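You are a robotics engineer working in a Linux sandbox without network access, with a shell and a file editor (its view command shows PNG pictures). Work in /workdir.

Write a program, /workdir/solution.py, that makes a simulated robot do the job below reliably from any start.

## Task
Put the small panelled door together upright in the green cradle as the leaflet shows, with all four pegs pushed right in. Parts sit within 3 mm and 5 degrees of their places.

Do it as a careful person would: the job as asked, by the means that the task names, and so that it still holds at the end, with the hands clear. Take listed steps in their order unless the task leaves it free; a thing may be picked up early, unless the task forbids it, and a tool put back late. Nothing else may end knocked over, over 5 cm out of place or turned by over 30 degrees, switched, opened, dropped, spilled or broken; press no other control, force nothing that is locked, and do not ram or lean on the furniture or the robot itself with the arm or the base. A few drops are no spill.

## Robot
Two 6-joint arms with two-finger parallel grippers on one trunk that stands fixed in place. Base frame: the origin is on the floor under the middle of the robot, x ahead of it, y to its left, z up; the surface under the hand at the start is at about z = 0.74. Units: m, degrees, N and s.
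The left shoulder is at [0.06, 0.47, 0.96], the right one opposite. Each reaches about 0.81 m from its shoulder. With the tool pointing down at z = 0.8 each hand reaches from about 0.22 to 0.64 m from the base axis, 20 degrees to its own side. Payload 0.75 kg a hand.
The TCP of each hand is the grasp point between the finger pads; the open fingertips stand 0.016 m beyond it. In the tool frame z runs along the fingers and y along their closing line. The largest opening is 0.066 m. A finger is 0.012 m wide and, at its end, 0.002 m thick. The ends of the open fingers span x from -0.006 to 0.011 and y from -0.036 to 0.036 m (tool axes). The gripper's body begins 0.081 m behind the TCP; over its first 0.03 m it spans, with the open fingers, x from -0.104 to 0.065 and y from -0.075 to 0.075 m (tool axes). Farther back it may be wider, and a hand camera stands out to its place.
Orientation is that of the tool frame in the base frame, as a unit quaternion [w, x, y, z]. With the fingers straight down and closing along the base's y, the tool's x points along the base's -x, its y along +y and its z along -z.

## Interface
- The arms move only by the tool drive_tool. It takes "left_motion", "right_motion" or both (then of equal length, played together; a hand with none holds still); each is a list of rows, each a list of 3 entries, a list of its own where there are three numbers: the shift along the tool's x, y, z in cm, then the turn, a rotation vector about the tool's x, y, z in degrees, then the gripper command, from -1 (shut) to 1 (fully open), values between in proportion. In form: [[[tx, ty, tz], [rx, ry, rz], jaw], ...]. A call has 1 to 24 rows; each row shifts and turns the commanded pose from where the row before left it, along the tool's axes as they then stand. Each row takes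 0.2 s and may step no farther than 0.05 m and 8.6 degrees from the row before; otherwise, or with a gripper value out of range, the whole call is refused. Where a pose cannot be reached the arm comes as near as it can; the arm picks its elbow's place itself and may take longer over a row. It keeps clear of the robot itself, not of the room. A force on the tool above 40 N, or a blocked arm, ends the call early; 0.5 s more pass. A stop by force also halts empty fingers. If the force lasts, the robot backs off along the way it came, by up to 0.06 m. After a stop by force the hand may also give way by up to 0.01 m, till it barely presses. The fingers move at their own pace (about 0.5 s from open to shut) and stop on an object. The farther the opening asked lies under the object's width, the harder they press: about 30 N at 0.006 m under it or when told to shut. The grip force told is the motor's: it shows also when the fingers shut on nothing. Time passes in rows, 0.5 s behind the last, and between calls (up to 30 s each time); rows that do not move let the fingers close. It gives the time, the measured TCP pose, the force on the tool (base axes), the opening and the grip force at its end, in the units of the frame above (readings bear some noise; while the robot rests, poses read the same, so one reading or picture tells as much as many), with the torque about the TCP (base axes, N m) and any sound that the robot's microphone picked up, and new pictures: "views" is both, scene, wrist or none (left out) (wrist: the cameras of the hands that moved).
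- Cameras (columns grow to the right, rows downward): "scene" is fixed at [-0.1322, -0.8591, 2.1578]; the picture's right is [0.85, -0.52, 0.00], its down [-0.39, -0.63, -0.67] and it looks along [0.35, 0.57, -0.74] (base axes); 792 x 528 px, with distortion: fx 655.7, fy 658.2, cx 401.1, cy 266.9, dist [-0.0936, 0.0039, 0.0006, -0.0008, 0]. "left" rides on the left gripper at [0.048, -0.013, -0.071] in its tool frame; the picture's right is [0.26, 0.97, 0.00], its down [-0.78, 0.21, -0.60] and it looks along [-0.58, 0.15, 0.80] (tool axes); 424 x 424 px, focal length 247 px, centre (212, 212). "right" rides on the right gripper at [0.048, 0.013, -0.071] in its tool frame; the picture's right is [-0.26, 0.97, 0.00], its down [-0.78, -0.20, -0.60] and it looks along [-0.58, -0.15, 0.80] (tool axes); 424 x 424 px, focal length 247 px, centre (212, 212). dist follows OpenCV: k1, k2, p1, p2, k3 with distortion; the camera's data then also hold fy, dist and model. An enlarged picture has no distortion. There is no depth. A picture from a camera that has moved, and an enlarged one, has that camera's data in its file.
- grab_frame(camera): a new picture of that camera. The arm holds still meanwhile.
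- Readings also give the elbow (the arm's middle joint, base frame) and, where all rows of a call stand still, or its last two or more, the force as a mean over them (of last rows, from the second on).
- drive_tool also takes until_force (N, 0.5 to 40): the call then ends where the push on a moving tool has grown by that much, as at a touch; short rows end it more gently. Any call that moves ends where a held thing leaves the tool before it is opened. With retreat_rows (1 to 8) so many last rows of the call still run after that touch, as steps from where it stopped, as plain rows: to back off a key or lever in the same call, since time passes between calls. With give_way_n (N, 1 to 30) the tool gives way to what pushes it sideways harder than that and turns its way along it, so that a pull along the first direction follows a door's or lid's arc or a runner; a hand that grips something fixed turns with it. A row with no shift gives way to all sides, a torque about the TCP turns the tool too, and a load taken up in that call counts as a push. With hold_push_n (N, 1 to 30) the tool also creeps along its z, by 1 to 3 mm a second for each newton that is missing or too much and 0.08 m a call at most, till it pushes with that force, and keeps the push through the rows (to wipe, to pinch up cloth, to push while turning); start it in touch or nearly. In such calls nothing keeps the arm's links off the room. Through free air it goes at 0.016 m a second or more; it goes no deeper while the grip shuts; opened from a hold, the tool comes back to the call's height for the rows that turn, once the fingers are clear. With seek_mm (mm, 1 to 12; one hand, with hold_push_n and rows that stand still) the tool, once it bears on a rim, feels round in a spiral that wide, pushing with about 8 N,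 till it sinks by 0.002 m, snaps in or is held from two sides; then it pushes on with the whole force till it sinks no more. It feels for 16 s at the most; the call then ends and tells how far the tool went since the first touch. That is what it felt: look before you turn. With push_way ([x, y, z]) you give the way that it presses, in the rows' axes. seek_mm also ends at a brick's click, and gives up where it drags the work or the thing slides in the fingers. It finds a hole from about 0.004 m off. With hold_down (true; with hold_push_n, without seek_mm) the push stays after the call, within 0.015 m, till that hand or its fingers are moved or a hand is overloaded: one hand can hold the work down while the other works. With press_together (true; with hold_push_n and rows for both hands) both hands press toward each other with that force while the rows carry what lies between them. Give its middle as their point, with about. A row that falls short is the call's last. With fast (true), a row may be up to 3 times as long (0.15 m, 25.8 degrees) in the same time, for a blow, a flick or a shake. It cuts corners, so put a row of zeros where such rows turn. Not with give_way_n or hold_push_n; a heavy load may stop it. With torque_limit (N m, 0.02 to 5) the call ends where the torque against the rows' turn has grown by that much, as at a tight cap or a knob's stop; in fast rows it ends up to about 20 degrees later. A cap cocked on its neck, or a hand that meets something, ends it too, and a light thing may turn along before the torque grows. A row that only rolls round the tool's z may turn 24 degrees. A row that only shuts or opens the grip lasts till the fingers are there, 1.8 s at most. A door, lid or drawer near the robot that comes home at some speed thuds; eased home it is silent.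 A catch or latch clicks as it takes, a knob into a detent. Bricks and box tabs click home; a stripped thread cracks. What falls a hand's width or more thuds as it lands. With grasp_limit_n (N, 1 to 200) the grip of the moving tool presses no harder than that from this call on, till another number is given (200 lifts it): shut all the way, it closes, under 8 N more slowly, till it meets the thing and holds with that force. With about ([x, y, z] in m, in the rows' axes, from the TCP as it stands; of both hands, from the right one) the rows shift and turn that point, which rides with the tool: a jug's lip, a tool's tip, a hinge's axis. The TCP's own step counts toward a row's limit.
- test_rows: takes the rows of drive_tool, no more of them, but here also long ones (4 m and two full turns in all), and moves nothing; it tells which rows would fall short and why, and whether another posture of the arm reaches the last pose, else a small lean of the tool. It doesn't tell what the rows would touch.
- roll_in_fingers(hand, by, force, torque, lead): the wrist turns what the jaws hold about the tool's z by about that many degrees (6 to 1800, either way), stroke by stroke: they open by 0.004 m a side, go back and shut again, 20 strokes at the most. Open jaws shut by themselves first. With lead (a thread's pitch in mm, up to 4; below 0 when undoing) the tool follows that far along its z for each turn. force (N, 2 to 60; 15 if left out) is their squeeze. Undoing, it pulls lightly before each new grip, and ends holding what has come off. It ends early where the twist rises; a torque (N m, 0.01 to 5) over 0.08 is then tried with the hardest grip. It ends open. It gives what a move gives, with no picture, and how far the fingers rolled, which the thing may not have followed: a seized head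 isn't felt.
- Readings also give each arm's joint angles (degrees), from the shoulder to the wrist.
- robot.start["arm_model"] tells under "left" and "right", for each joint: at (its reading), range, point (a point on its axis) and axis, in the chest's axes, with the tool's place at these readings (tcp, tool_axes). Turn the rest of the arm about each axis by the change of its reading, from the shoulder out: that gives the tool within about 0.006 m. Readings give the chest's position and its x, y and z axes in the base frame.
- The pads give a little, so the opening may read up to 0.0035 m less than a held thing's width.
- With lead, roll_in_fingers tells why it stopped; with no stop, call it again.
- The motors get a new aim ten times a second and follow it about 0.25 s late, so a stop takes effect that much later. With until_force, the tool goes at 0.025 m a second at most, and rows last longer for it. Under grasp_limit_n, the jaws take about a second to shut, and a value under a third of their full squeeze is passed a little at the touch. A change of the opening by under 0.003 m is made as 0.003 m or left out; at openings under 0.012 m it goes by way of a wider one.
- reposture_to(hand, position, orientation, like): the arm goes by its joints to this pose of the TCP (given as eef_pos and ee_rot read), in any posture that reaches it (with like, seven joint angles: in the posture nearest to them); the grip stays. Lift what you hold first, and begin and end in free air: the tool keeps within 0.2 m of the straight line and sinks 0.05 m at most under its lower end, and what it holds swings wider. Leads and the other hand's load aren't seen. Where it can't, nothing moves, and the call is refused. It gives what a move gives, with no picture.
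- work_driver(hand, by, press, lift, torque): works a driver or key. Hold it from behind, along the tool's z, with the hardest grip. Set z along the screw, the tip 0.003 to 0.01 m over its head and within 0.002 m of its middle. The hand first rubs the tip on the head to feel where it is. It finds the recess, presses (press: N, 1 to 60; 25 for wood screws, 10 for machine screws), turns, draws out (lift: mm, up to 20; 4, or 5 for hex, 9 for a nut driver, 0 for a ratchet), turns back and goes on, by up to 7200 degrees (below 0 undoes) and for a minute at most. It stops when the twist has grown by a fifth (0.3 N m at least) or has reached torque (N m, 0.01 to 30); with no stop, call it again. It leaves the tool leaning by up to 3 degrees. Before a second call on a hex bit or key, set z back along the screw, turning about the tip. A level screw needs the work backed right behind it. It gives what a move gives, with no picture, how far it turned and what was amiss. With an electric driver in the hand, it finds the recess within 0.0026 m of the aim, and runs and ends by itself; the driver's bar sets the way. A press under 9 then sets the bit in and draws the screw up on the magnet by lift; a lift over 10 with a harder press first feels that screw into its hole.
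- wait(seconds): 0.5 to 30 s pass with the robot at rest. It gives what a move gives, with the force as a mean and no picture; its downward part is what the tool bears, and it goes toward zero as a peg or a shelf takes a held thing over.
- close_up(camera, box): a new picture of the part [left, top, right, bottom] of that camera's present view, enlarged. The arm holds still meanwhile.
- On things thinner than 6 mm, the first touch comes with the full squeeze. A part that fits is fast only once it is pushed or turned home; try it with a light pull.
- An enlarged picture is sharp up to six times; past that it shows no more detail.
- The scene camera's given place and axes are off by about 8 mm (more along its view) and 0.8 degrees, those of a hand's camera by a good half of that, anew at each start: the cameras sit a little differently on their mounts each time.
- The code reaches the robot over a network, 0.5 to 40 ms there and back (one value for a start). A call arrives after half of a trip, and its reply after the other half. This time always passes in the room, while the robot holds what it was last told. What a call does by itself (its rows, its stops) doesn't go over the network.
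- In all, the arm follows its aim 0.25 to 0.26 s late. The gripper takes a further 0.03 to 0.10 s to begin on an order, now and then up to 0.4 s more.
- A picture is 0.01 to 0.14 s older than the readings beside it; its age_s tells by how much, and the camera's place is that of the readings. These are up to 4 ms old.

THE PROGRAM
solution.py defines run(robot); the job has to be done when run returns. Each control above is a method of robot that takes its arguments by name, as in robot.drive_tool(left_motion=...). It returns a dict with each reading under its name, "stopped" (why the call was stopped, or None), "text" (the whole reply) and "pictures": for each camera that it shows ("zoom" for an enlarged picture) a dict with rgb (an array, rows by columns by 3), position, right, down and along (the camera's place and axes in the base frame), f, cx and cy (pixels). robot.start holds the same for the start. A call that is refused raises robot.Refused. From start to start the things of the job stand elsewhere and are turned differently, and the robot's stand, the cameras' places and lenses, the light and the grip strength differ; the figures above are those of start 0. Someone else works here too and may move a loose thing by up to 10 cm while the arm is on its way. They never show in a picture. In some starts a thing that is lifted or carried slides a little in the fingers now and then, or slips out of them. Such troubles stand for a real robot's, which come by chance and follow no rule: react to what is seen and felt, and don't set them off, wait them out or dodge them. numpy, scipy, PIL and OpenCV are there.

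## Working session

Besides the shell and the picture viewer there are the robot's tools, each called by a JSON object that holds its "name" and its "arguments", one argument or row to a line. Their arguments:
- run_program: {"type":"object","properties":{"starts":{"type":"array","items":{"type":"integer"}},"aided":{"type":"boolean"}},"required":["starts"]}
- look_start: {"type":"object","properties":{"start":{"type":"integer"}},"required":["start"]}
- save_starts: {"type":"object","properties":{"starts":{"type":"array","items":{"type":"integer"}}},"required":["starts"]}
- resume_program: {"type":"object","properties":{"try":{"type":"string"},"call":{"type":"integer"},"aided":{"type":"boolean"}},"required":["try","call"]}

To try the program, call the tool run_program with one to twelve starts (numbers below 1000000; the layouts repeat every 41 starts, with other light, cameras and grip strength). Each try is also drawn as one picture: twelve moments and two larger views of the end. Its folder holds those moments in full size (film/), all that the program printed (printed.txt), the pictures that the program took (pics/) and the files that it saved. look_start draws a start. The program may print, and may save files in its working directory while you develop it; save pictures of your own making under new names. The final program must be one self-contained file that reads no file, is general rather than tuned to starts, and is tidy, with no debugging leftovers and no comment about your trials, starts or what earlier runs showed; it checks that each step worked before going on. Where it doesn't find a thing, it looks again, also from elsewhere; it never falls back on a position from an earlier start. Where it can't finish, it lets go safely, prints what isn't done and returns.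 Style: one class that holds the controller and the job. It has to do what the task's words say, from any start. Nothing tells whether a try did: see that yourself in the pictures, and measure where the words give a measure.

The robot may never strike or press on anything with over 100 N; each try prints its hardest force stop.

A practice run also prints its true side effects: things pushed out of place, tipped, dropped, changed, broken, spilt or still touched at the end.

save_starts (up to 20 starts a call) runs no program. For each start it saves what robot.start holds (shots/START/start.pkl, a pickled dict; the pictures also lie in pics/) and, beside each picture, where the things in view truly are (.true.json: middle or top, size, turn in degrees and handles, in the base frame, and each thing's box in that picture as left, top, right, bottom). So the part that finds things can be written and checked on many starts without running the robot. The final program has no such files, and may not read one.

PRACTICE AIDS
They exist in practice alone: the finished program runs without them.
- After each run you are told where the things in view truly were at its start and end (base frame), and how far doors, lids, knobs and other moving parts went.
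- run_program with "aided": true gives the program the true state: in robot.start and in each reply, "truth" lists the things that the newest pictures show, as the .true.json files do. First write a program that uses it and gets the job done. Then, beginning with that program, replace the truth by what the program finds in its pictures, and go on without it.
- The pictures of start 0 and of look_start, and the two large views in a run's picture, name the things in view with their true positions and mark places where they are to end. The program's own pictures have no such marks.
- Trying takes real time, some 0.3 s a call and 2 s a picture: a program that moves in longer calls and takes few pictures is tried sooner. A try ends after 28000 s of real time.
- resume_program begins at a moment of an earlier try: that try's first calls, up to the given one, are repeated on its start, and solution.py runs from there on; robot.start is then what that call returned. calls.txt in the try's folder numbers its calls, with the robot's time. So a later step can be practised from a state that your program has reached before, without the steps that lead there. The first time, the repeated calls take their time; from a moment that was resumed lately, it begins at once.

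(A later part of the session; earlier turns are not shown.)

```bash
cd /workdir/dev; cat src/f_start.py src/g_plan.py
```

```text
    # ------------------------------------------------------------ getting to know the place

    def clear_the_view(self):
        """Lifts both hands and takes them to their own sides."""
        for arm in self.arms:
            tool = self.tool(arm)
            self.glide(arm, shift(min(0, 300 - tool[X, 3]), 0, max(0, 1120 - tool[Z, 3])) @ tool, 25)
            self.get_in_step(arm, self.rest_joints(arm))

    def locate_kit(self):
        if self.find_board(self.picture('scene')):
            return True
        for arm, heading, dip in itertools.product(self.arms, (-45, -15, -75), (45, 60)):
            camera = arm.shoulder @ shift(200, -80 * arm.side, 260) @ turn(Z, heading * arm.side) @ turn(Y, 105 + dip)
            self.get_in_step(arm, inverse(inv(arm.shoulder) @ camera @ turn(Z, 90) @ inv(arm.mount)))
            found = self.find_board(self.picture(arm.name))
            self.get_in_step(arm, self.rest_joints(arm))
            if found:
                return True
        return False

    def survey(self, arm):
        """Looks at the kit from all round until the arm's own errors are known."""
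        tour = [((-50, 90, 20), -30, 60, 0, 330), ((-30, 150, 50), 0, 40, -30, 300), ((-20, 220, 40), 15, 60, 70, 280),
                ((-50, 60, 20), -40, 75, -90, 240), ((-40, 20, 40), -80, 55, 170, 240), ((0, 60, 60), -80, 25, 20, 220),
                ((-20, 60, 50), -20, 20, 0, 220)]
        for number, ((x, y, z), heading, dip, roll, distance) in enumerate(tour * 2):
            if number >= len(tour) and len(arm.sightings) >= len(tour) - 1:
                break
            q = self.viewpoint(arm, (x, y * arm.side, z), heading * arm.side, dip, distance, roll * arm.side)
            if q is not None and self.move(arm, q):
                self.look(arm)
        return self.park(arm) and len(arm.sightings) >= 5


    # ------------------------------------------------------------ choosing a grip

    @staticmethod
    def twins(part):
        """The turns after which a part looks the same."""
        return turn(Z, np.arange(0, 360, 20 if part.kind == 'peg' else 180))

    def rate(self, arm, part, tools, width, strokes, spare):
        """The costs of taking or leaving a part with given tool poses; infinite where that can't be done.

        The part must be able to make the strokes from there, and the fingers to open by spare on each side.
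        """
        costs, some, fixed = np.zeros(len(tools)), np.arange(len(tools)), self.things([part])
        room, gaps = np.full(len(tools), np.inf), np.full(len(tools), 8.0)
        stations = [(np.eye(4), shift(z=-back), width + 2 * spare) for back in (0, BACK_OFF / 2, BACK_OFF)]
        stations += [(stroke, np.eye(4), width) for stroke in strokes]
        for stroke, back, _ in stations:
            room[some] = np.minimum(room[some], self.headroom(arm, stroke @ tools[some] @ back))
            some = some[room[some] > 1]
        q = self.joints(arm, tools[some])
        costs[some] = 4 / (room[some] + 1) + abs(q[:, 3]) / 200 + (q[:, 5] / 200) ** 2 + (np.maximum(0, 55 - q[:, 2]) / 18) ** 2
        for stroke, back, opening in stations:
            blocks = self.body(arm, self.joints(arm, stroke @ tools[some] @ back), opening, False)[:, :-1]
            gaps[some] = np.minimum(gaps[some], clearance(blocks, fixed, 8))
            some = some[gaps[some] > 0.8]
        return np.where((room > 1) & (gaps > 0.8), costs + 3 / (gaps + 0.5), np.inf)

    def rate_grips(self, arm, part, poses, strokes, spare, extra=0.0):
        """For every grip of a part: its cost at the best of some poses of the part, and that pose's number."""
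        costs = np.concatenate([
            self.rate(arm, part, (poses[:, None] @ family.tools).reshape(-1, 4, 4), family.width, strokes, spare)
            .reshape(len(poses), -1) for family in GRIPS[part.kind]], 1) + np.reshape(extra, (-1, 1))
        return costs.min(0), costs.argmin(0)

    def rate_taking(self, arm, part):
        twins = self.twins(part) if part.kind == 'peg' else np.eye(4)[None]
        costs, best = self.rate_grips(arm, part, part.pose @ twins, [shift(z=self.lift_height(part))], TAKING_SPARE)
        return costs, twins[best]

    def rate_leaving(self, arm, part, step):
        way = step.seat() @ np.array(step.way)
        lifts, twins = grid(step.releases, range(len(self.twins(part))))
        twins = self.twins(part)[twins.astype(int)]
        costs, best = self.rate_grips(arm, part, way[-1] @ shift(z=lifts) @ twins, way[:-1] @ inv(way[-1]),
                                      LEAVING_SPARE, lifts / 4)
        tips = apply(twins[best] @ np.concatenate([family.tools for family in GRIPS[part.kind]]), FINGERTIP)
        costs += np.concatenate([family.costs + (0 if step.width in (None, family.width) else np.inf)
                                 for family in GRIPS[part.kind]])
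        return costs + (norm(tips[:, :2]) / 35) ** 2 + abs(tips[:, Z]) / 60, twins[best], lifts[best]

    def lift_height(self, part):
        """How far a part must rise to be free of its rack or its joints."""
        corners = apply(part.pose, part.shape.hull)
        heights = np.arange(0, 200, 4.0)
        gaps = clearance(apply(shift(z=heights), corners), self.things([part]), 6)
        return heights[np.argmax(gaps >= 6)] + 4

    def plan(self, part, step):
        """Chooses who takes a part and who fits it, with which grips, and where it changes hands."""
        tools = np.concatenate([family.tools for family in GRIPS[part.kind]])
        widths = np.concatenate([[family.width] * len(family.tools) for family in GRIPS[part.kind]])
        taking = [self.rate_taking(arm, part) for arm in self.arms]
        leaving = [self.rate_leaving(arm, part, step) for arm in self.arms]
        plans = []
        for arm, (take, first), (leave, last, lift) in zip(self.arms, taking, leaving):
            k = np.argmin(take + leave)
            plans.append(Bag(cost=take[k] + leave[k], holds=[(arm, first[k] @ tools[k], widths[k])], meeting=None,
                             twin=last[k] @ inv(first[k]), lift=lift[k]))
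        for giver, (take, _), (leave, last, lift) in zip(self.arms, taking, leaving[::-1]):
            if part.kind != 'peg' and take.min() + leave.min() + HANDOVER_COST < min(plan.cost for plan in plans):
                cost, i, j, meeting = self.plan_meeting(giver, part, tools, widths, take, leave)
                plans.append(Bag(cost=cost + HANDOVER_COST, meeting=meeting, twin=last[j], lift=lift[j],
                                 holds=[(giver, tools[i], widths[i]), (self.other(giver), tools[j], widths[j])]))
        best = min(plans, key=lambda plan: plan.cost)
        return best if np.isfinite(best.cost) else None

    def plan_meeting(self, giver, part, tools, widths, take, leave):
        """The cheapest pair of grips that two hands can have on a part at once, and a pose to meet at."""
        taker, middle = self.other(giver), part.shape.hull.reshape(-1, 3).mean(0)
        take = take + np.concatenate([family.costs for family in GRIPS[part.kind]])
        givers, takers = (np.argsort(costs)[:min(count, np.isfinite(costs).sum())] for costs, count in ((take, 700), (leave, 16)))

        def hands(arm, some):
            blocks = np.array([hand_blocks(arm.side, width + 2 * TAKING_SPARE) for width in widths[some]])
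            return np.concatenate([np.einsum('nij,nbcj->nbci', poses[:, :3, :3], blocks) + poses[:, None, None, :3, 3]
                                   for poses in (tools[some], tools[some] @ shift(z=-BACK_OFF))], 1)

        giving = hands(giver, givers)
        gaps = np.array([clearance(giving, taking, 40) for taking in hands(taker, takers)]).T
        pairs = np.where(gaps > 12, take[givers, None] + leave[takers] + 60 / (gaps + 1), np.inf)
        keep = np.argsort(pairs.min(1))[:120]
        givers, pairs, count = givers[keep], pairs[keep], 500
        places = apply(self.base, self.random.normal((330, 0, 1020), (35, 40, 40), (count, 3)))
        leans = self.random.normal(0, 18, (2, count))
        meetings = (shift(*places.T) @ turn(X, leans[0]) @ turn(Y, leans[1])
                    @ turn(Z, self.random.uniform(0, 360, count)) @ shift(*-middle))
        strain = []
        for arm, some in ((giver, givers), (taker, takers)):
            poses = meetings @ tools[some, None]
            room = np.minimum(self.headroom(arm, poses), self.headroom(arm, poses @ shift(z=-60)))
            strain.append(np.where(room > 3, 12 / np.maximum(room, 1) + abs(self.joints(arm, poses)[..., 5]) / 300, np.inf))
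        costs = pairs[..., None] + strain[0][:, None] + strain[1] + norm(leans.T) / 60
        for i, j, k in zip(*np.unravel_index(np.argsort(costs, None)[:200], costs.shape)):
            bodies = [self.body(arm, self.joints(arm, meetings[k] @ tools[n] @ shift(z=np.array([0, -60]))), widths[n] + 10, False)
                      for arm, n in ((giver, givers[i]), (taker, takers[j]))]
            if (clearance(bodies[0], bodies[1][0], 12).min() >= 12
                    and clearance(np.concatenate(bodies), self.things([part]), 25).min() >= 25):
                return costs[i, j, k], givers[i], takers[j], meetings[k]
        return np.inf, 0, 0, None
```

```bash
cd /workdir/dev; cat src/h_hand.py src/i_job.py
```

```text
    # ------------------------------------------------------------ taking, handing over and letting go

    def stand_off(self, arm, tool, width, part):
        """Goes to a place in front of a grip, as far back and with the fingers as wide open as there is room for."""
        narrow, fixed = width + 2 * TAKING_SPARE, self.things([part])
        for back, opening in ((70, FULL_OPENING), (45, FULL_OPENING), (60, narrow), (BACK_OFF, narrow)):
            tools = tool @ shift(z=np.linspace(-back, -BACK_OFF, 3))
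            q = self.joints(arm, tools)
            if (self.headroom(arm, tools).min() > 1 and clearance(self.body(arm, q, narrow), fixed, 4).min() >= 4
                    and clearance(self.body(arm, q[:1], opening), self.things(), 10)[0] >= 10):
                break
        self.set_jaw(arm, opening)
        return self.move(arm, q[0])

    def take(self, arm, part, grip, width):
        """Looks at a part, closes in and shuts the fingers on it; tells whether they hold it."""
        if not self.stand_off(arm, part.pose @ grip, width, part):
            return False
        if not self.look(arm, focus=[part]) or not self.is_seen(part):
            return False
        self.set_jaw(arm, width + 2 * TAKING_SPARE)
        goal = part.pose @ grip
        for back, pace in ((BACK_OFF * 0.7, 8), (0, 3)):
            self.glide(arm, goal @ shift(z=-back), pace)
            self.settle(arm, goal @ shift(z=-back), six(1.5 if back else 0.8, 0.6), FINGERTIP, 2 if back else 4)
        tips = self.tool(arm) @ shift(*FINGERTIP)
        self.set_jaw(arm, 0)
        if not width - 3.5 < arm.opening < width + 1.5:
            self.back_off(arm, width + 2 * TAKING_SPARE)
            self.loosen([part], six(4, 3), part.pose)
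            return False
        misfit = twist_of(inv(tips) @ goal @ shift(*FINGERTIP)) * [1, 0, 1, 0, 1, 0]
        if part.arm:
            part.arm.part = None
        part.arm, arm.part, arm.width = arm, part, width
        self.place_part(part, self.tool(arm) @ shift(*FINGERTIP) @ motion(misfit) @ shift(*-FINGERTIP) @ inv(grip), six(1e-2, 1e-2))
        self.loosen([part], six((0.8, 0.4, 0.8), (0.8, 0.8, 0.6)), tips)
        return True

    def back_off(self, arm, opening):
        self.set_jaw(arm, opening)
        self.glide(arm, self.tool(arm) @ shift(z=-BACK_OFF), 3)

    def let_go(self, arm):
        part, arm.part = arm.part, None
        part.arm = None
        self.back_off(arm, arm.width + 2 * LEAVING_SPARE)

    def fetch(self, part, plan):
        """Brings a part into the hand that is to fit it; tells whether that worked."""
        arm, height = plan.holds[0][0], self.lift_height(part)
        if not self.take(arm, part, *plan.holds[0][1:]):
            return False
        self.glide(arm, shift(z=height) @ self.tool(arm), 3, touching=True)
        if plan.meeting is not None:
            taker, grip, width = plan.holds[1]
            if not self.move(arm, self.joints(arm, plan.meeting @ inv(arm.grip))) or not self.take(taker, part, grip, width):
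                return False
            self.back_off(arm, arm.width + 2 * TAKING_SPARE)
            self.park(arm)
        carry = adjoint(plan.twin)
        self.spread[part.slots, :] = carry @ self.spread[part.slots, :]
        self.spread[:, part.slots] = self.spread[:, part.slots] @ carry.T
        self.place_part(part, part.pose @ inv(plan.twin))
        return True

    # ------------------------------------------------------------ fitting

    def is_seen(self, part):
        return part.support is not None and part.support > 0.5

    def watch(self, arm, spots, heading, dip, poses):
        """Sends the free hand to where it sees spots and stays clear of the held part going through poses."""
        observer, tools = self.other(arm), np.array(poses) @ inv(arm.grip)
        swept = self.body(arm, self.joints(arm, np.concatenate([tools, tools[-1:] @ shift(z=-BACK_OFF)])))
        self.set_jaw(observer, FULL_OPENING)
        q = self.viewpoint(observer, spots, -heading * observer.side, dip, keep_clear=list(swept))
        return q is not None and self.move(observer, q)

    def steer(self, arm, pose, lead, tolerance, pace=3.0, rounds=3, touching=False):
        """Leads the held part to a pose, with most care for its point lead."""
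        goal, point = pose @ inv(arm.grip), apply(arm.grip, lead)
        if abs(self.error(self.tool(arm), goal, point) / tolerance).max() > 5:
            self.glide(arm, goal, pace, point, touching)
        return self.settle(arm, goal, tolerance, point, rounds, touching)

    def sweep(self, arm, lead, reach, way, onward=0.0):
        """Rubs the held part to and fro with the wrist, which has the least friction, while the arm presses on."""
        slopes = self.slopes(arm, apply(arm.grip, lead))
        weights = 1 / six(np.where(way, 3, 0.3), np.where(way, 0.2, 0.8))
        phase = np.linspace(0, 2 * np.pi, 21)[1:, None]
        beats = self.random.permutation([1, 2, 3])[[0, 1, 2, 2, 2, 2]] if not onward else 3
        wanted = reach * np.sin(phase * beats) * self.random.choice((-1, 1), 6)
        turns = np.linalg.lstsq(np.vstack([slopes[:, 3:] * weights[:, None], np.eye(3)]),
                                np.vstack([(wanted * weights).T, np.zeros((3, len(phase)))]), rcond=None)[0].T
        turns += np.tanh(turns / 0.05) * arm.slack[3:, 2]
        advance = np.linalg.solve(slopes, six(way, 0)) * onward * phase / phase[-1]
        self.send(arm, arm.aim + advance + np.pad(turns, ((0, 0), (3, 0))))

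    def bear(self, arm, lead, force):
        """Presses the held part on with a force in N, then eases off where it has got to."""
        torque = np.degrees(force @ self.slopes(arm, apply(arm.grip, lead))[:3]) / 1000
        strained = self.aim_for(arm, arm.q, np.sign(torque)) + SOFTNESS * torque
        self.send(arm, [*np.linspace(arm.aim, strained, 9)[1:], strained, strained])
        self.note('bear', arm, self.last_rim, lead)
        self.send(arm, np.linspace(arm.aim, self.aim_for(arm, arm.q, 0), 5)[1:])
        self.touched = True

    def enter(self, arm, rim, lead, reach, way=(0, 0, -1), tries=3, guided=False, spots=None, care=(0.5, 0.5, 0.5)):
        """Presses the held part lightly where it would stand on a rim, and feels about until it sinks in.

        The pose at the rim is given by a function. With spots, they are looked at before each new try.
        """
        way = np.array(way, float)
        tolerance = six(np.where(way, 1.2, care), 0.4)

        def depth():
            return (apply(arm.part.pose, lead) - apply(rim(), lead)) @ way

        for attempt in range(tries):
            if attempt and spots:
                self.steer(arm, shift(*-2.5 * way) @ rim(), lead, 2 * tolerance, rounds=1)
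                self.inspect(arm, spots)
            if attempt or not guided:
                self.steer(arm, shift(*-2 * way) @ rim(), lead, tolerance, rounds=1 if guided else 3)
                self.note('hover', arm, rim(), lead)
            goal, point = shift(*3.5 * way) @ rim() @ inv(arm.grip), apply(arm.grip, lead)
            if depth() < -6 or guided and not attempt:
                self.glide(arm, goal, 2, point, True)
            else:
                self.nudge(arm, goal, tolerance, point, True)
            self.note('press', arm, rim(), lead)
            self.last_rim = rim()
            if 0.3 < depth() < 1.5:
                self.nudge(arm, shift(*way) @ goal, tolerance, point, True)
                self.note('press', arm, rim(), lead)
            for growth in (0.7, 1, 1.5):
                if depth() < 1.5 and np.any(reach):
                    self.sweep(arm, lead, reach * growth, way)
                    self.note('sweep', arm, rim(), lead)
            if depth() >= 1.5:
                return True
        return False

    def misplacement(self, part, pose):
        """How far the farthest corner of a part lies from where it would at a pose, along each axis."""
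        return abs(apply(part.pose, part.shape.hull) - apply(pose, part.shape.hull)).max((0, 1))

    def note(self, *a):
        pass

    # ------------------------------------------------------------ the joints of the door

    def level(self, pose, height):
        """An upright pose at a height, with the place and the heading of another."""
        return shift(pose[X, 3], pose[Y, 3], height) @ turn(Z, np.degrees(np.arctan2(-pose[X, Y], pose[Y, Y])))

    def inspect(self, arm, spots, field=70):
        """Lets both hands' cameras measure the held part against those that it is to meet."""
        focus = [arm.part, *self.mates]
        if arm.part.kind in ('panel', 'top rail'):
            self.look(arm, spots[:1], field, focus=focus)
        return self.look(self.other(arm), spots, field, focus=focus) and self.is_seen(arm.part)

    def approach(self, arm, step, spots, heading, dip):
        """Brings the held part close to its joint in two stages, measuring it at each."""
        if not self.watch(arm, spots[:1] * 2 + spots, heading, dip, step.seat() @ np.array(step.way)):
            return False
        for way in step.way[:2]:
            self.steer(arm, step.seat() @ way, np.zeros(3), six(1.5, 0.5))
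            if not self.inspect(arm, spots):
                return False
        return True

    def lower(self, arm, pose, spots, slack):
        """Takes the held part the rest of the way; tells whether it is seen to be within slack of there."""
        self.steer(arm, pose, np.zeros(3), six(np.where(abs(pose[:3, Z]) > 0.5, 0.8, 3), 1), 1.5, 2)
        self.note('lowered', arm, pose, np.zeros(3))
        self.touched = True
        return self.inspect(arm, spots) and (inv(pose) @ arm.part.pose)[Z, 3] < slack

    def fit_bottom_rail(self, arm, step, lift):
        side = self.other(arm).side
        spots = [(0, 120 * side, 50), (0, -110 * side, 50)]
        return (self.approach(arm, step, spots, 60, 35)
                and self.enter(arm, step.at(0.5, 0, 9), np.zeros(3), six((0.8, 1.2, 0), (0, 0, 0.3)), spots=spots)
                and self.lower(arm, step.seat() @ shift(z=lift), spots, 8 - lift))

    def fit_stile(self, arm, step, lift):
        lead, out = np.zeros(3), step.side
        spots, reach = [(0, HOLE_Y * out, 80)], six((1.2, 0.3, 0), 0)
        return (self.approach(arm, step, spots, 65, 20)
                and self.enter(arm, step.at(-0.1, 1.8 * out, 44), lead, reach, spots=spots)
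                and self.enter(arm, step.at(-0.6, 1.8 * out, 39), lead, reach, guided=True, spots=spots)
                and self.enter(arm, step.at(0.5, -0.7 * out, 9), lead, six((1.2, 1.2, 0), 0), guided=True, spots=spots)
                and self.lower(arm, step.seat() @ shift(z=lift), spots, 5))

    def fit_peg(self, arm, step, lift):
        spots, way = [apply(step.seat(), (0, 0, 26))], (1, 0, 0)
        return (self.approach(arm, step, spots, 65, 30)
                and self.enter(arm, step.at(0, 0, 17.5), np.zeros(3), six((0, 1, 1), 0), way, spots=spots)
                and self.enter(arm, step.at(0, 0, 11.5), np.zeros(3), six((0, 1, 1), 0), way, guided=True)
                and self.lower(arm, step.seat() @ shift(z=lift - 1.5), spots, 3))

    def fit_muntin(self, arm, step, lift):
        spots = [(0, 0, 84)]
        return (self.approach(arm, step, spots, 55, 25)
                and self.enter(arm, step.at(0, 0, 8.4), np.zeros(3), six((1.2, 0, 0), 0), spots=spots)
                and self.settle(arm, step.seat() @ shift(z=3) @ inv(arm.grip), six((2, 0.4, 2), 0.6), apply(arm.grip, np.zeros(3)))
                and self.lower(arm, step.seat() @ shift(z=lift), spots, 3))

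    def fit_dark_panel(self, arm, step, lift):
        out = np.array([0, step.side, 0])
        spots, corner = [(0, 70 * step.side, 84)], -22.35 * out
        if not (self.approach(arm, step, spots, 55, 25)
                and self.enter(arm, step.at(0, -20 * step.side, 9), np.zeros(3), six((1.2, 0, 0), (0, 0, 0.8)), spots=spots)):
            return False
        self.steer(arm, step.seat() @ step.way[2], corner, six(1.5, 1), 2)
        stile, toe = self.mates[0], -corner
        bias = np.sign(apply(inv(step.seat()) @ stile.pose, -18 * out + (0, 0, 40))[X])
        for aside in (bias, -bias, 0, bias, -bias):
            entry = step.seat() @ shift(1.5 * aside) @ step.way[3]
            self.steer(arm, shift(*-7 * out) @ entry, toe, six((1.2, 1.5, 1.2), 1), 2, 2)
            self.note(f'lean {aside}', arm, entry, toe)
            self.glide(arm, entry @ inv(arm.grip), 1, apply(arm.grip, toe), True)
            self.note('slid', arm, entry, toe)
            self.inspect(arm, spots)
            self.note(f'seen {apply(inv(stile.pose) @ arm.part.pose, toe)}', arm, entry, toe)
            if apply(inv(stile.pose) @ arm.part.pose, toe) @ out > -16.5:
                self.steer(arm, step.seat() @ step.way[-1], corner, six((2, 0.5, 1), (0.6, 0.5, 1)), 1.5)
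                self.note('final', arm, step.seat() @ step.way[-1], corner)
                return True
        return False

    def fit_light_panel(self, arm, step, lift):
        lead, spots = np.zeros(3), [(0, 20 * step.side, 215)]
        muntin = self.parts[6]

        def rim():
            return shift((muntin.pose @ shift(0, 10 * step.side, 137))[X, 3] - step.seat()[X, 3]) @ step.seat() @ shift(z=138)

        if not (self.approach(arm, step, spots, 60, 30)
                and self.enter(arm, lambda: rim() @ shift(z=8), lead, six(0, 0), tries=6, spots=spots, care=(1, 0.4, 0))
                and self.enter(arm, rim, lead, six(0, 0), tries=8, spots=spots, care=(0.35, 1, 0))):
            return False
        self.steer(arm, step.seat() @ shift(z=16), lead, six(1.5, 0.5), 3)
        self.note('down', arm, step.seat() @ shift(z=16), lead)
        spots = [(0, 40 * step.side, 84)]
        return (self.watch(arm, spots, 55, 25, step.seat() @ np.array(step.way))
                and self.inspect(arm, spots)
                and self.enter(arm, step.at(0, 0, 9), lead, six((1.2, 0, 0), (0, 0, 1)), spots=spots)
                and self.lower(arm, step.seat() @ shift(z=lift), spots, 8 - lift))

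    def fit_top_rail(self, arm, step, lift):
        side, end = self.other(arm).side, np.array([0, HOLE_Y, 0])
        spots = [(0, 100 * side, 246), (0, -100 * side, 246)]

        def slanted(y, z):
            return lambda: step.seat() @ shift(0, y, 36 + z) @ turn(X, 3.5)

        if not (self.approach(arm, step, spots, 70, 25)
                and self.enter(arm, slanted(3, 7.6), -end, six(0, 0), tries=8, spots=spots, care=(0.3, 1.5, 0))):
            return False
        self.steer(arm, slanted(3, -1)(), -end, six((1.5, 1, 1), 0.5))
        self.steer(arm, slanted(-1.8, -2.5)(), end, six((1, 1, 1), 0.5))
        self.note('shifted', arm, slanted(-1.8, -2.5)(), end)
        self.inspect(arm, spots)
        if not self.enter(arm, slanted(-1.8, -5.4), end, six(0, 0), tries=8, spots=spots, care=(0.3, 1, 0)):
            return False
        self.steer(arm, step.seat() @ shift(z=11), np.zeros(3), six(1, 0.4), 2)
        self.note('level', arm, step.seat() @ shift(z=11), np.zeros(3))
        self.inspect(arm, spots)
        self.checkpoint('above')
        return (self.enter(arm, step.at(0, 0, 7), np.zeros(3), six((1.5, 0, 0), (0, 0, 0.5)), tries=2)
                and self.lower(arm, step.seat() @ shift(z=lift), spots, 3))

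    def steps(self):
        cradle, rail, top, outer_stile, inner_stile, muntin = self.parts[1:7]
        stiles, pegs = {-1: outer_stile, 1: inner_stile}, iter(self.parts[:10:-1])
        dark, light = {-1: self.parts[7], 1: self.parts[10]}, {-1: self.parts[8], 1: self.parts[9]}

        def step(part, fit, seat, way, releases=(0,), width=None, side=0, mates=()):
            return Bag(part=part, fit=fit, seat=seat, way=way, releases=releases, width=width, side=side, mates=mates,
                       at=lambda x, y, z: lambda: seat() @ shift(x, y, z))

        def on_rail(y, z):
            return self.level(rail.pose @ shift(y=y), z)

        def along(part, y, z):
            """Where a point of a part lies along the bottom rail."""
            return apply(inv(rail.pose) @ part.pose, (0, y, z))[Y]

        def across_stiles():
            right, left = (apply(stiles[side].pose, (0, 0, 205)) for side in (-1, 1))
            return shift(*(left + right)[:2] / 2, 210) @ turn(Z, np.degrees(np.arctan2(right[X] - left[X], left[Y] - right[Y])))

        def down(*heights):
            return [shift(z=height) for height in heights]

        def peg(side, height):
            return step(next(pegs), self.fit_peg, lambda: stiles[side].pose @ shift(9, 0, height) @ turn(Y, -90),
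                        down(32, 24, 0), (0, 2, 4), side=side, mates=[stiles[side]])

        yield step(rail, self.fit_bottom_rail, lambda: self.level(cradle.pose, 36), [shift(-5, 0, 50), shift(-2.5, 0, 13), shift()], (0, 2, 4, 6))
        for side in (-1, 1):
            yield step(stiles[side], self.fit_stile, lambda: on_rail(HOLE_Y * side, 36),
                       [shift(0, 2 * side, 58), shift(0, 2 * side, 48), shift()], (0, 3), side=side)
        for side in (-1, 1):
            yield peg(side, 22)
        yield step(muntin, self.fit_muntin, lambda: on_rail((along(stiles[1], 0, 40) + along(stiles[-1], 0, 40)) / 2, 71.6), down(24, 14, 0), (0, 2))
        for side in (-1, 1):
            leans = shift(y=-22.35 * side) @ turn(X, np.array([5.5, 8.3]) * side) @ shift(y=22.35 * side)
            yield step(dark[side], self.fit_dark_panel, lambda: on_rail(along(stiles[side], -31.6 * side, 40), 71),
                       [shift(0, -20 * side, 24), shift(0, -20 * side, 14), shift(0, -20 * side, 0.8), shift(0, -4 * side, 0.8) @ leans[0], shift(z=0.5) @ leans[1]], width=44.7, side=side, mates=[stiles[side]])
        for side in (-1, 1):
            yield step(light[side], self.fit_light_panel,
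                       lambda: on_rail((along(muntin, 6 * side, 140) + along(dark[side], -22.35 * side, 140)) / 2, 71),
                       down(160, 152, 70, 0), (4, 5, 6, 7), 44.7, side, [muntin, dark[side]])
        yield step(top, self.fit_top_rail, across_stiles, [shift(0, 3, 58) @ turn(X, 3.5), shift(0, 3, 49) @ turn(X, 3.5), shift()], (0, 3), mates=list(stiles.values()))
        for side in (-1, 1):
            yield peg(side, 192)

    def do(self, step):
        part, self.mates = step.part, step.mates
        plan = self.plan(part, step)
        if plan is None or not self.fetch(part, plan):
            return False
        arm = part.arm
        if not self.move(arm, self.joints(arm, step.seat() @ step.way[0] @ inv(arm.grip))) or not step.fit(arm, step, plan.lift):
            return False
        self.let_go(arm)
        part.fitted = self.touched = True
        self.place_part(part, step.seat(), PLAY[part.kind])
        return all([self.look(hand, [part.pose[:3, 3]], focus=[part, *step.mates]) for hand in (arm, self.other(arm))])
```

```bash
cd /workdir; sed -n 262,302p dev/src/d_ctl.py; cat dev/tail.py; cat dev/mk.sh; cat dev/stack.py dev/mont.py; ls runs/020_start0 runs/020_start0/pics | head -80
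```

```text
        if passable(*ends):
            return [goal]
        share = np.clip(self.random.uniform(-0.7, 1.7, (count, 1)), 0, 1)
        lengths = self.random.uniform(15, 220, (2, count)) * (self.random.random((2, count)) < [[0.8], [0.5]])
        offsets = self.random.uniform((-1, -0.6, -0.1), (0.2, 0.6, 1), (count, 3)).T * lengths[0]
        tools = shift(*offsets) @ self.tool(arm, arm.q + share * (goal - arm.q)) @ shift(z=-lengths[1] / 2)
        nodes = np.clip(self.joints(arm, tools), JOINT_LOW + [0, 0, 5, 0, 0, 0], JOINT_HIGH)
        nodes = np.vstack([ends, nodes[free(nodes)][:count // 3]])
        lengths = norm((nodes[:, None] - nodes) * JOINT_LEVER) + 20
        waiting, before, checks = [(0, 0, 0, -1)], {}, 0
        while waiting and checks < 1.5 * count:
            _, length, node, parent = heapq.heappop(waiting)
            if node in before:
                continue
            checks += 1
            if parent < 0 or passable(nodes[parent], nodes[node]):
                before[node] = parent
                if node == 1:
                    way = [1]
                    while before[way[0]]:
                        way.insert(0, before[way[0]])
                    return nodes[way]
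                for onward in set(range(len(nodes))) - set(before):
                    so_far = length + lengths[node, onward]
                    heapq.heappush(waiting, (so_far + 2 * lengths[onward, 1] + lengths[node, onward] ** 2 / 1500,
                                             so_far, onward, node))
        return None

    def move(self, arm, goal, give_way=True):
        """Takes the arm through free air to joint angles; tells whether it got there."""
        margin = 20 if len(arm.sightings) > 2 else 55
        if not arm.in_step:
            self.get_in_step(arm, self.aim_for(arm, arm.q, 0))
        other = self.other(arm)
        give_way = give_way and not other.part
        in_the_way = clearance(self.body(arm, goal[None]), self.body(other), margin)[0] < margin
        path = None if in_the_way and give_way else self.route(arm, goal, margin, 150)
        if path is None and give_way:
            self.park(other, False)
        for share, count in ((1, 150), (0.6, 200), (0.6, 700)):


# ================= development harness =================
import pickle, time, os, sys
from PIL import Image
np.set_printoptions(precision=2, suppress=True, linewidth=220)
DEG = np.array([1, 1, 1, 57.296, 57.296, 57.296])


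class Spy:
    def __init__(s, robot):
        s.robot = robot; s.start = robot.start; s.Refused = robot.Refused; s.n = 0; s.pics = 0; s.last = robot.start; s.truth = robot.start.get('truth'); s.log = []
    def __getattr__(s, name):
        f = getattr(s.robot, name)
        def call(**kw):
            r = f(**kw); s.n += 1
            if 't' in r: s.last = r
            if r.get('truth'): s.truth = r['truth']
            if r.get('stopped') or 'short' in r['text']: print('  !!', s.n, name, r.get('stopped'), [l for l in r['text'].split('\n') if not l.startswith(('left_', 'right_', 'chest', 't:'))])
            return r
        return call


def overlay(d, view, camera, scale=2):
    im = cv2.resize(view.rgb, None, fx=scale, fy=scale, interpolation=cv2.INTER_CUBIC)
    poses = np.array([p.pose for p in d.parts]); m = DoorBuilder.marks(d, view, camera, poses, None, 5)
    if len(m.owner):
        T = inv(camera) @ poses[m.owner]
        uv = (project(view, np.einsum('nij,nj->ni', T[:, :3, :3], m.points) + T[:, :3, 3]) + .5) * scale - .5
        for u in uv: cv2.circle(im, tuple((u * 16).round().astype(int).tolist()), 12, (0, 255, 255), -1, cv2.LINE_AA, 4)
    if view.name != 'scene' and (camera[:3, 1][2] > 0): im = im[::-1, ::-1]
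    return im


class Dev(DoorBuilder):
    verbose = 1
    keep = False
    last_fit = None
    def __init__(s, robot):
        super().__init__(Spy(robot)); s.t0 = time.time(); s.moves = []; s.nlook = 0
    def say(s, *a): print(f'[{s.robot.n} t={s.robot.last.get("t", 0):.0f} r={time.time() - s.t0:.0f}]', *a, flush=True)
    def state(s): return {k: v for k, v in s.__dict__.items() if k not in ('robot', 't0', 'moves', 'last_fit')}
    def checkpoint(s, name):
        s.keep_time()
        pickle.dump((s.robot.n, s.state()), open(f'ck_{name}.pk', 'wb')); pickle.dump(s.moves, open('moves.pk', 'wb')); s.say('CHECKPOINT', name)
    def restore(s, path):
        s.robot.n, st = pickle.load(open(path, 'rb')); s.__dict__.update(st)
        for p in s.parts: p.shape = SHAPES[p.kind]
        s.parts[1].fitted = True
        for k, p in enumerate(s.parts): p.number = k
        for p in s.parts[2:]:
            if abs(p.pose[0, 3]) < 15 and abs(p.pose[1, 3]) < 130 and not p.arm: p.fitted = True
        for a in s.arms:
            if not hasattr(a, 'drift'): a.drift = np.zeros(6); a.slack = SLACK.copy(); a.slack_spread = np.eye(4) * SLACK_DOUBT[:, None] ** 2
        s.read(s.robot.start)
    def keep_time(s): s.read(s.robot.wait(seconds=0.5))
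    def learn_slack(s, arm, start, aim, way):
        s.moves.append((arm.name, start.copy(), aim.copy(), arm.q.copy(), way.copy(), 0, WEIGHTS[arm.part.kind] if arm.part else 0, s.aim_for(arm, arm.q, way)))
        super().learn_slack(arm, start, aim, way)
    def route(s, arm, goal, margin, count):
        t = time.time(); r = super().route(arm, goal, margin, count)
        if time.time() - t > 3:
            s.say(f'slow route {time.time() - t:.1f}s', arm.name, margin, None if r is None else len(r))
            pickle.dump((s.state(), arm.name, goal, margin), open(f'route{s.robot.n:04d}_{margin:.0f}.pk', 'wb'))
        return r
    def fit(s, views, reported, camera, doubt):
        t = time.time()
        if s.keep:
            for v in views: v.maps = {}
            pickle.dump((s.state(), [Bag(**{k: x for k, x in v.__dict__.items() if k != 'image'}) for v in views], reported, camera, doubt), open(f'fit{s.robot.n:04d}.pk', 'wb'))
        r = super().fit(views, reported, camera, doubt)
        if s.last_fit is None or s.last_fit[0] is not views: s.last_fit = [views, reported, r, camera, 0]
        s.last_fit[4] += 1
        return r
    def adopt(s, r):
        s.last_fit[2] = r; super().adopt(r)
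    def look(s, arm, *a, **k):
        f = (k.get('focus') or [None])[0]; was = f and f.pose; t = time.time(); camera = s.tool(arm) @ s.lens(arm)
        ok = super().look(arm, *a, **k); views, reported, r, _, dt = s.last_fit
        if r.quality:
            cam = r.poses[-1]
            if s.verbose: s.say('look', arm.name, ok, f'q={r.quality:.2f} n={dt} dt={time.time() - t:.1f} cam', twist_of(inv(camera) @ cam) * DEG, 'weak', {f'{p.kind}{i}': round(float(p.support), 2) for i, p in enumerate(s.parts) if p.support is not None and p.support < 0.55},
                                *(['\n        focus', f.support and round(f.support, 2), s.error(was, f.pose) * DEG, 'sd', np.sqrt(np.diag(s.spread[f.slots, f.slots])) * DEG] if f else []))
            Image.fromarray(np.hstack([overlay(s, v, cam @ inv(reported) @ v.reported) for v in views])).save(f'L{s.robot.n:04d}.jpg', quality=88)
        else: s.say('look blind')
        return ok
    def note(s, tag, arm, pose, lead):
        s.say('   ', tag, s.error(pose, arm.part.pose, np.array(lead, float)) * DEG, 'F', np.array(s.robot.last[arm.name + '_force']), 'w', round(arm.opening, 1))
    def plan(s, part, step):
        t = time.time(); p = super().plan(part, step)
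        if p is None: s.say('NO PLAN', part.kind)
        else: s.say('plan', part.kind, f'cost {p.cost:.1f} lift {p.lift} dt={time.time() - t:.1f}', [(a.name, w, apply(g, FINGERTIP).round(), g[:3, 2]) for a, g, w in p.holds], None if p.meeting is None else twist_of(p.meeting) * DEG)
        return p
    def move(s, arm, *a, **k):
        ok = super().move(arm, *a, **k)
        if not ok: s.say('MOVE FAILED', arm.name, a, arm.q)
        return ok
    def take(s, arm, part, grip, width):
        ok = super().take(arm, part, grip, width)
        s.say('take', arm.name, part.kind, ok, 'support', part.support, 'opening', arm.opening, ok and twist_of(shift(*-FINGERTIP) @ arm.grip @ grip @ shift(*FINGERTIP)) * DEG)
        return ok
    def truth(s, part=None):
        """compares centres of parts with the truth, relative to the board"""
        T = s.robot.truth or []
        for t in T + (s.robot.start.get('truth') or []):
            if 'kit board' in t['name'] and not hasattr(s, 'origin'): s.origin = np.array(t['centre']) * 1000 + [50, 0, 0]; s.origin[2] = 759
        out = []
        for p in ([part] if part else s.parts[1:]):
            c = apply(p.pose, (p.shape.hull.reshape(-1, 3).min(0) + p.shape.hull.reshape(-1, 3).max(0)) / 2)
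            cand = [t for t in T if p.kind in t['name'] and 'board' not in t['name']]
            if not cand or not hasattr(s, 'origin'): continue
            t = min(cand, key=lambda t: norm(np.array(t['centre']) * 1000 - s.origin - c)); tc = np.array(t['centre']) * 1000 - s.origin
            out.append(f"{p.kind} true {tc} yaw {t['yaw']} tilt {t['tilt']} est-true {c - tc} rot {(twist_of(p.pose) * DEG)[3:]}")
        return '\n      '.join(out)
#!/bin/bash
cd /workdir/dev
cat src/*.py > sol.py
if [ -n "$1" ]; then cat sol.py tail.py $1.py > ../solution.py; else cp sol.py ../solution.py; fi
python3 -c "import ast;ast.parse(open('../solution.py').read())"; wc -l sol.py
import sys
from PIL import Image
ims=[Image.open(f) for f in sys.argv[1:]]
W=max(i.width for i in ims); im=Image.new('RGB',(W,sum(i.height for i in ims))); y=0
for i in ims: im.paste(i,(0,y)); y+=i.height
k=min(1,1500/max(im.size)); im.resize((int(im.width*k),int(im.height*k)),Image.LANCZOS).save('/workdir/m.png')
import sys
from PIL import Image, ImageDraw
def mont(files,cols,size=None,out='/workdir/m.png',rot=False):
    ims=[Image.open(f).convert('RGB') for f in files]
    if rot: ims=[m.rotate(180) if m.width==m.height else m for m in ims]
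    if size: ims=[m.resize((size,int(m.height*size/m.width)),Image.LANCZOS) for m in ims]
    w=max(m.width for m in ims);h=max(m.height for m in ims)
    W=Image.new('RGB',(w*cols,h*((len(ims)+cols-1)//cols)))
    for i,m in enumerate(ims):
        W.paste(m,(w*(i%cols),h*(i//cols))); ImageDraw.Draw(W).text((w*(i%cols)+2,h*(i//cols)+2),files[i].split('/')[-1][:-4],fill=(0,255,255))
    W.save(out)
if __name__=='__main__':
    a=sys.argv[1:]; rot='-r' in a; a=[x for x in a if x!='-r']
    mont(a[2:],int(a[0]),int(a[1]) or None,rot=rot)
runs/020_start0:
L0295.jpg
L0315.jpg
L0317.jpg
L0320.jpg
L0322.jpg
L0331.jpg
L0333.jpg
L0338.jpg
L0340.jpg
L0345.jpg
L0347.jpg
L0351.jpg
L0353.jpg
L0357.jpg
L0359.jpg
calls.txt
ck_fail.pk
film
film.png
moves.pk
pics
printed.txt
solution.py

runs/020_start0/pics:
347_right.json
347_right.png
367_right.json
367_right.png
368_zoom.json
368_zoom.png
369_left.json
369_left.png
370_zoom.json
370_zoom.png
372_right.json
372_right.png
373_zoom.json
373_zoom.png
374_left.json
374_left.png
375_zoom.json
375_zoom.png
384_right.json
384_right.png
385_zoom.json
385_zoom.png
386_left.json
386_left.png
387_zoom.json
387_zoom.png
391_right.json
391_right.png
392_zoom.json
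392_zoom.png
393_left.json
393_left.png
394_zoom.json
394_zoom.png
398_right.json
398_right.png
399_zoom.json
399_zoom.png
400_left.json
400_left.png
401_zoom.json
401_zoom.png
405_right.json
405_right.png
406_zoom.json
406_zoom.png
407_left.json
407_left.png
408_zoom.json
408_zoom.png
411_right.json
411_right.png
412_zoom.json
412_zoom.png
```

```bash
cd /workdir; cat runs/020_start0/printed.txt | cut -c1-260 | tail -120
```

```text
[289 t=727 r=1] plan panel cost 6.3 lift 0.0 dt=0.9 [('right', np.float64(44.7), array([  3.,   0., 143.]), array([ 0.97,  0.  , -0.26]))] None
[295 t=747 r=11] look right True q=0.85 n=1 dt=0.9 cam [ 0.61 -0.07 -0.45  0.1   0.02 -0.08] weak {} 
        focus 0.98 [-0.02  0.02 -0.02 -0.03  0.02 -0.04] sd [0.2  0.2  0.07 0.1  0.1  0.22]
[301 t=760 r=19] take right panel True support 0.984375 opening 44.0 [ 0.1   0.    0.43  0.    0.02 -0.  ]
[315 t=798 r=47] look right True q=0.96 n=1 dt=2.0 cam [ 0.06 -0.1  -0.14  0.01 -0.06 -0.03] weak {} 
        focus 0.99 [ 0.22 -0.59 -0.22 -0.67 -0.02 -0.11] sd [0.26 0.42 0.43 0.15 0.15 0.43]
[317 t=798 r=50] look left True q=0.90 n=2 dt=3.4 cam [-0.33  0.31 -0.56  0.09  0.02  0.01] weak {} 
        focus 0.98 [ 0.04 -0.15  0.79  0.04 -0.18  0.13] sd [0.19 0.28 0.18 0.13 0.11 0.29]
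[320 t=803 r=55] look right True q=0.95 n=1 dt=1.3 cam [ 0.21 -0.14 -0.12 -0.06 -0.04  0.  ] weak {} 
        focus 0.94 [-0.04 -0.17 -0.14 -0.06 -0.07 -0.14] sd [0.17 0.25 0.19 0.1  0.1  0.27]
[322 t=803 r=57] look left True q=0.92 n=1 dt=1.9 cam [-0.29  0.19 -0.54  0.05  0.02  0.  ] weak {} 
        focus 1.0 [ 0.02 -0.11 -0.16  0.01  0.04  0.21] sd [0.15 0.21 0.14 0.1  0.09 0.2 ]
[324 t=808 r=60]     hover [ 0.5   0.08  2.84  0.16 -0.3  -0.02] F [ 0.6  0.  -1.5] w 44.0
[325 t=810 r=62]     press [ 0.69  0.52 -1.46  0.11 -0.26  0.04] F [0.3 0.2 1. ] w 44.0
[326 t=812 r=64]     press [ 0.26  0.65 -4.58  0.02 -0.09  0.04] F [-1.5 -1.6  0.8] w 44.0
[328 t=818 r=71]     lean 1.0 [-1.14  7.48 -0.08 -0.03  0.14  0.01] F [-0.9 -1.4 -1.5] w 44.0
[329 t=821 r=75]     slid [-0.91  3.19  2.53  0.03 -0.11  0.52] F [ 3.6  7.3 -1.8] w 44.0
[331 t=821 r=77] look right True q=0.91 n=2 dt=2.5 cam [ 0.03  0.05 -0.05  0.03 -0.03 -0.05] weak {} 
        focus 0.97 [ 0.    0.03 -0.11 -0.    0.   -0.05] sd [0.19 0.27 0.23 0.1  0.09 0.2 ]
[333 t=821 r=81] look left True q=0.92 n=1 dt=3.4 cam [-0.1   0.29 -0.34  0.04  0.05 -0.02] weak {'panel9': 0.0} 
        focus 1.0 [ 0.03 -0.01 -0.03  0.02  0.03  0.12] sd [0.14 0.21 0.17 0.09 0.08 0.16]
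[333 t=821 r=81]     seen [-0.14 17.98 41.27] [-0.85  3.22  2.38  0.04 -0.07  0.6 ] F [ 3.6  7.3 -1.8] w 44.0
[335 t=827 r=86]     lean -1.0 [ 0.66  8.12  1.37  0.1  -0.3   0.42] F [-1.5 -2.1 -0.4] w 44.0
[336 t=830 r=90]     slid [-0.78  2.91  3.13  0.55 -0.24  0.36] F [ 4.1  7.  -1.4] w 44.0
[338 t=830 r=94] look right True q=0.87 n=3 dt=3.8 cam [ 0.05 -0.   -0.08 -0.01  0.03 -0.03] weak {} 
        focus 0.72 [ 0.11 -0.12  0.01 -0.03 -0.02 -0.01] sd [0.2  0.23 0.2  0.09 0.09 0.16]
[340 t=830 r=100] look left True q=0.95 n=2 dt=6.3 cam [-0.25  0.44 -0.32  0.04  0.07 -0.03] weak {} 
        focus 1.0 [ 1.85  0.67  0.74  0.3  -0.42  0.42] sd [1.55 2.02 1.73 0.83 0.72 0.62]
[340 t=830 r=100]     seen [-0.64 18.07 41.72] [ 1.32  3.45  3.77  0.82 -0.68  0.77] F [ 4.1  7.  -1.4] w 44.0
[342 t=839 r=107]     lean 0 [-0.23  7.27  1.09  0.23 -0.42  0.45] F [ 0.1  0.6 -0.8] w 44.0
[343 t=842 r=110]     slid [-1.29  2.9   2.05  0.62 -0.2   0.14] F [ 1.4  5.  -3.3] w 44.0
[345 t=842 r=114] look right True q=0.83 n=2 dt=3.2 cam [-2.11 -0.8   1.83 -0.19  0.43 -0.29] weak {} 
        focus 0.73 [ 0.   -0.15 -0.18 -0.32 -0.3  -0.12] sd [0.24 0.32 0.3  0.2  0.16 0.25]
[347 t=842 r=120] look left True q=0.92 n=2 dt=5.9 cam [-0.7   0.68 -0.26  0.03  0.11 -0.03] weak {} 
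        focus 0.99 [ 1.42  1.1  -0.16  0.52 -0.17  0.23] sd [1.69 2.16 5.01 0.93 0.84 0.68]
[347 t=842 r=120]     seen [-0.93 18.2  39.22] [ 0.16  3.84  1.63  0.81 -0.67  0.25] F [ 1.4  5.  -3.3] w 44.0
[348 t=849 r=125]     lean 1.0 [ 0.48  8.1   0.18  0.38 -0.5   0.17] F [ 0.  -1.4 -0.7] w 44.0
[349 t=852 r=129]     slid [-0.4   4.84  2.83  0.47 -0.54  0.4 ] F [ 4.1  8.4 -1.9] w 44.0
[351 t=852 r=130] look right True q=0.89 n=1 dt=1.8 cam [-0.13 -0.18  0.48 -0.03  0.02 -0.04] weak {} 
        focus 0.93 [-0.26 -0.16 -1.41 -0.    0.1  -0.05] sd [0.2  0.28 0.46 0.15 0.16 0.29]
[353 t=852 r=133] look left True q=0.90 n=1 dt=2.4 cam [-0.63  0.48 -0.43  0.08  0.04 -0.02] weak {} 
        focus 0.87 [-0.27 -0.2   0.65 -0.05 -0.09  0.12] sd [0.16 0.23 0.2  0.14 0.11 0.21]
[353 t=852 r=133]     seen [-0.16 18.16 39.56] [-0.91  4.47  2.08  0.43 -0.53  0.47] F [ 4.1  8.4 -1.9] w 44.0
[354 t=855 r=136]     lean -1.0 [ 0.22  6.22  0.51  0.35 -0.32  0.3 ] F [-0.3 -0.6  0.4] w 44.0
[355 t=858 r=139]     slid [-1.44  4.47  1.16  0.42 -0.12  0.47] F [ 3.8  9.3 -2. ] w 44.0
[357 t=858 r=140] look right True q=0.88 n=1 dt=1.2 cam [ 0.21 -0.34 -0.23 -0.04 -0.01  0.03] weak {} 
        focus 0.72 [ 0.08  0.05 -0.04 -0.04 -0.08  0.01] sd [0.17 0.22 0.21 0.12 0.1  0.21]
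[359 t=858 r=143] look left True q=0.93 n=2 dt=3.2 cam [-0.48  0.21 -0.38  0.06  0.05 -0.03] weak {} 
        focus 0.98 [ 1.83  1.05 -0.12  0.41 -0.62  0.12] sd [1.69 2.2  5.   0.93 0.82 0.67]
[359 t=858 r=144]     seen [-1.5  18.79 38.4 ] [ 0.49  5.56  0.85  0.79 -0.82  0.61] F [ 3.8  9.3 -2. ] w 44.0
[359 t=858 r=144] STEP 6 False panel true [ -2. -64. 149.] yaw -91.0 tilt 91 est-true [ 0.16 -0.04 -1.2 ] rot [-4.71 -0.84  0.38]
[360 t=862 r=147] CHECKPOINT fail
```

```bash
cd /workdir/runs/020_start0; python3 ../../dev/stack.py L0331.jpg L0333.jpg
```

```text
(no output)
```

View /workdir/m.png

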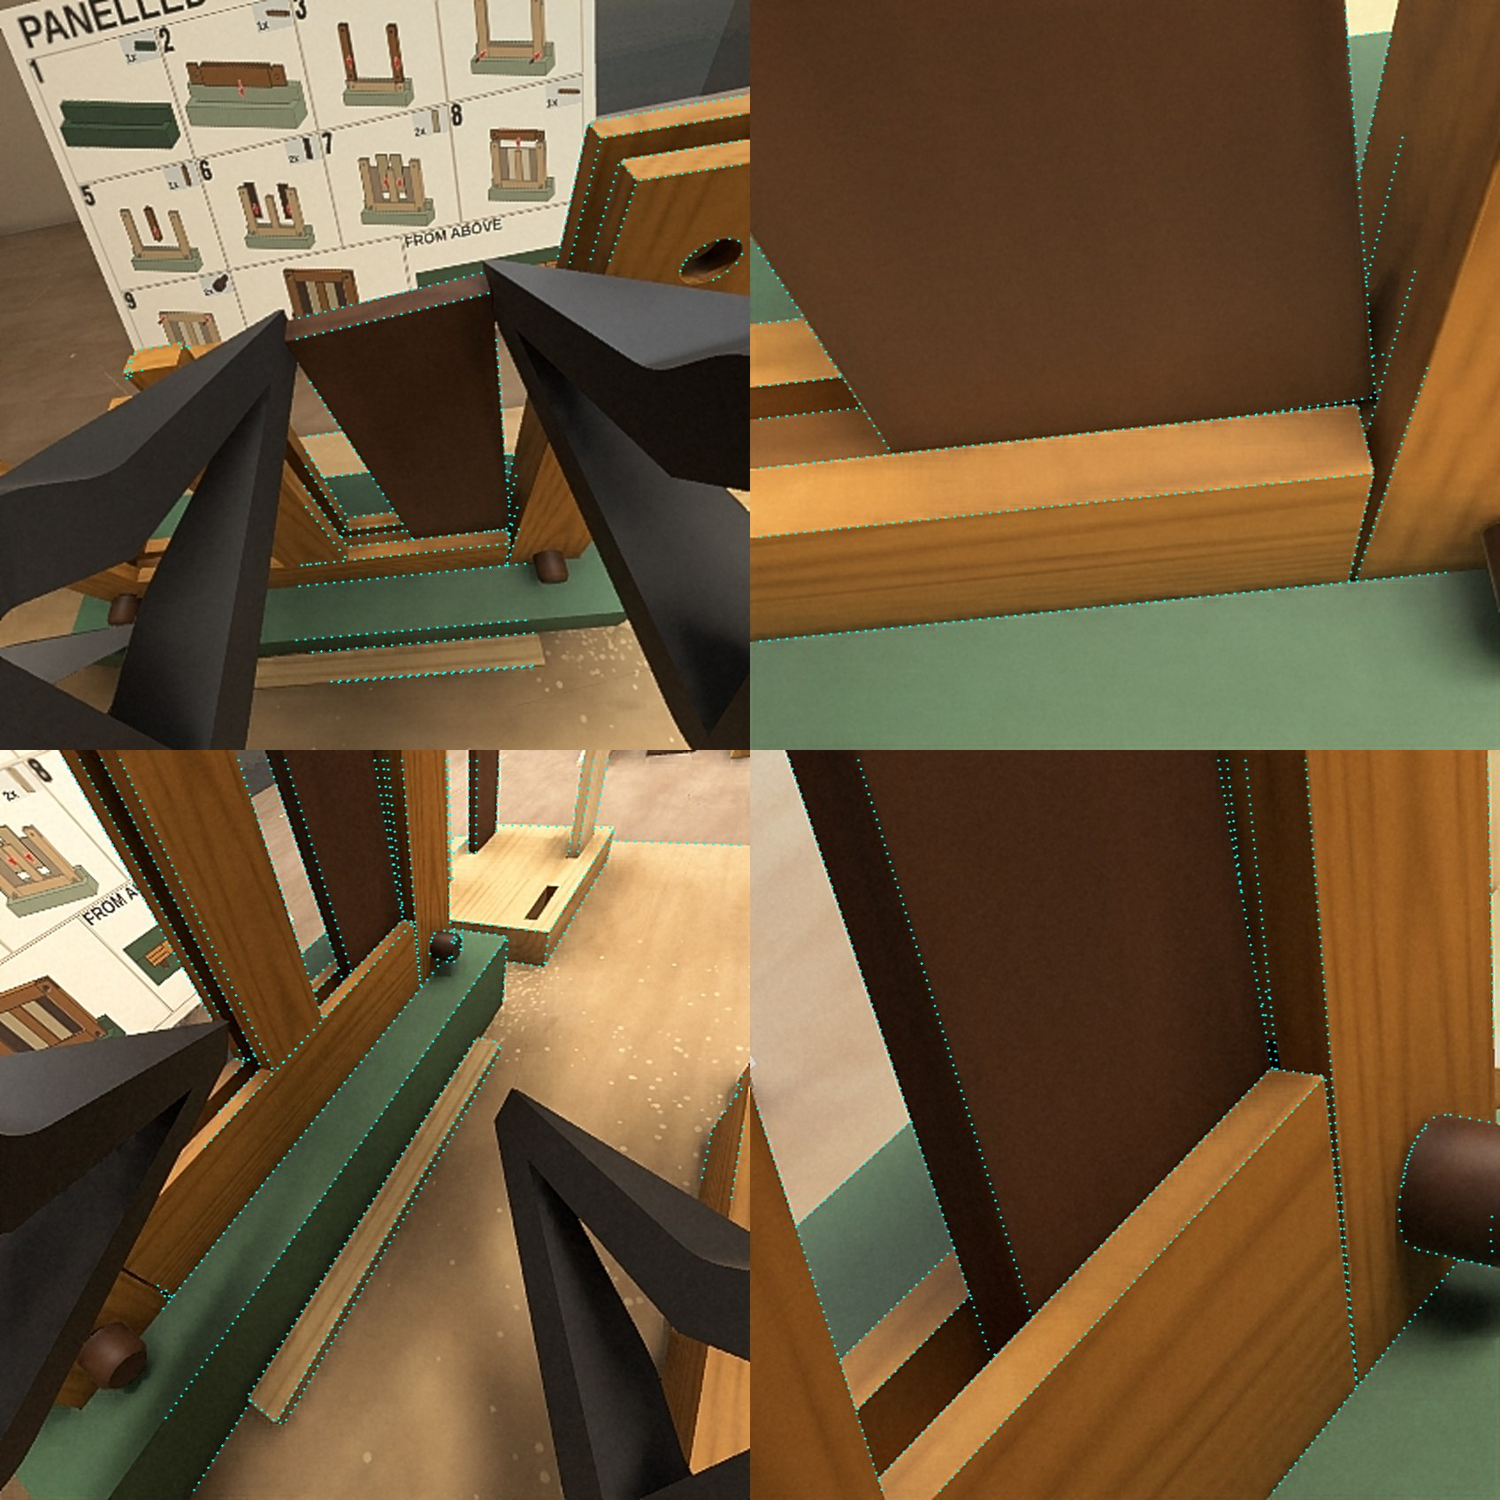

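```bash
cd /workdir/runs/020_start0/pics; python3 -c "
from PIL import Image
import numpy as np
fs=['384_right.png','385_zoom.png','386_left.png','387_zoom.png','373_zoom.png','375_zoom.png']
W=Image.new('RGB',(1500,1000))
for i,f in enumerate(fs):
    a=np.array(Image.open(f).convert('RGB')).astype(float)/255
    a=(a**0.5*255).astype(np.uint8)
    W.paste(Image.fromarray(a).rotate(180).resize((500,500),Image.LANCZOS),(500*(i%3),500*(i//3)))
W.save('/workdir/m.png')"
```

```text
(no output)
```

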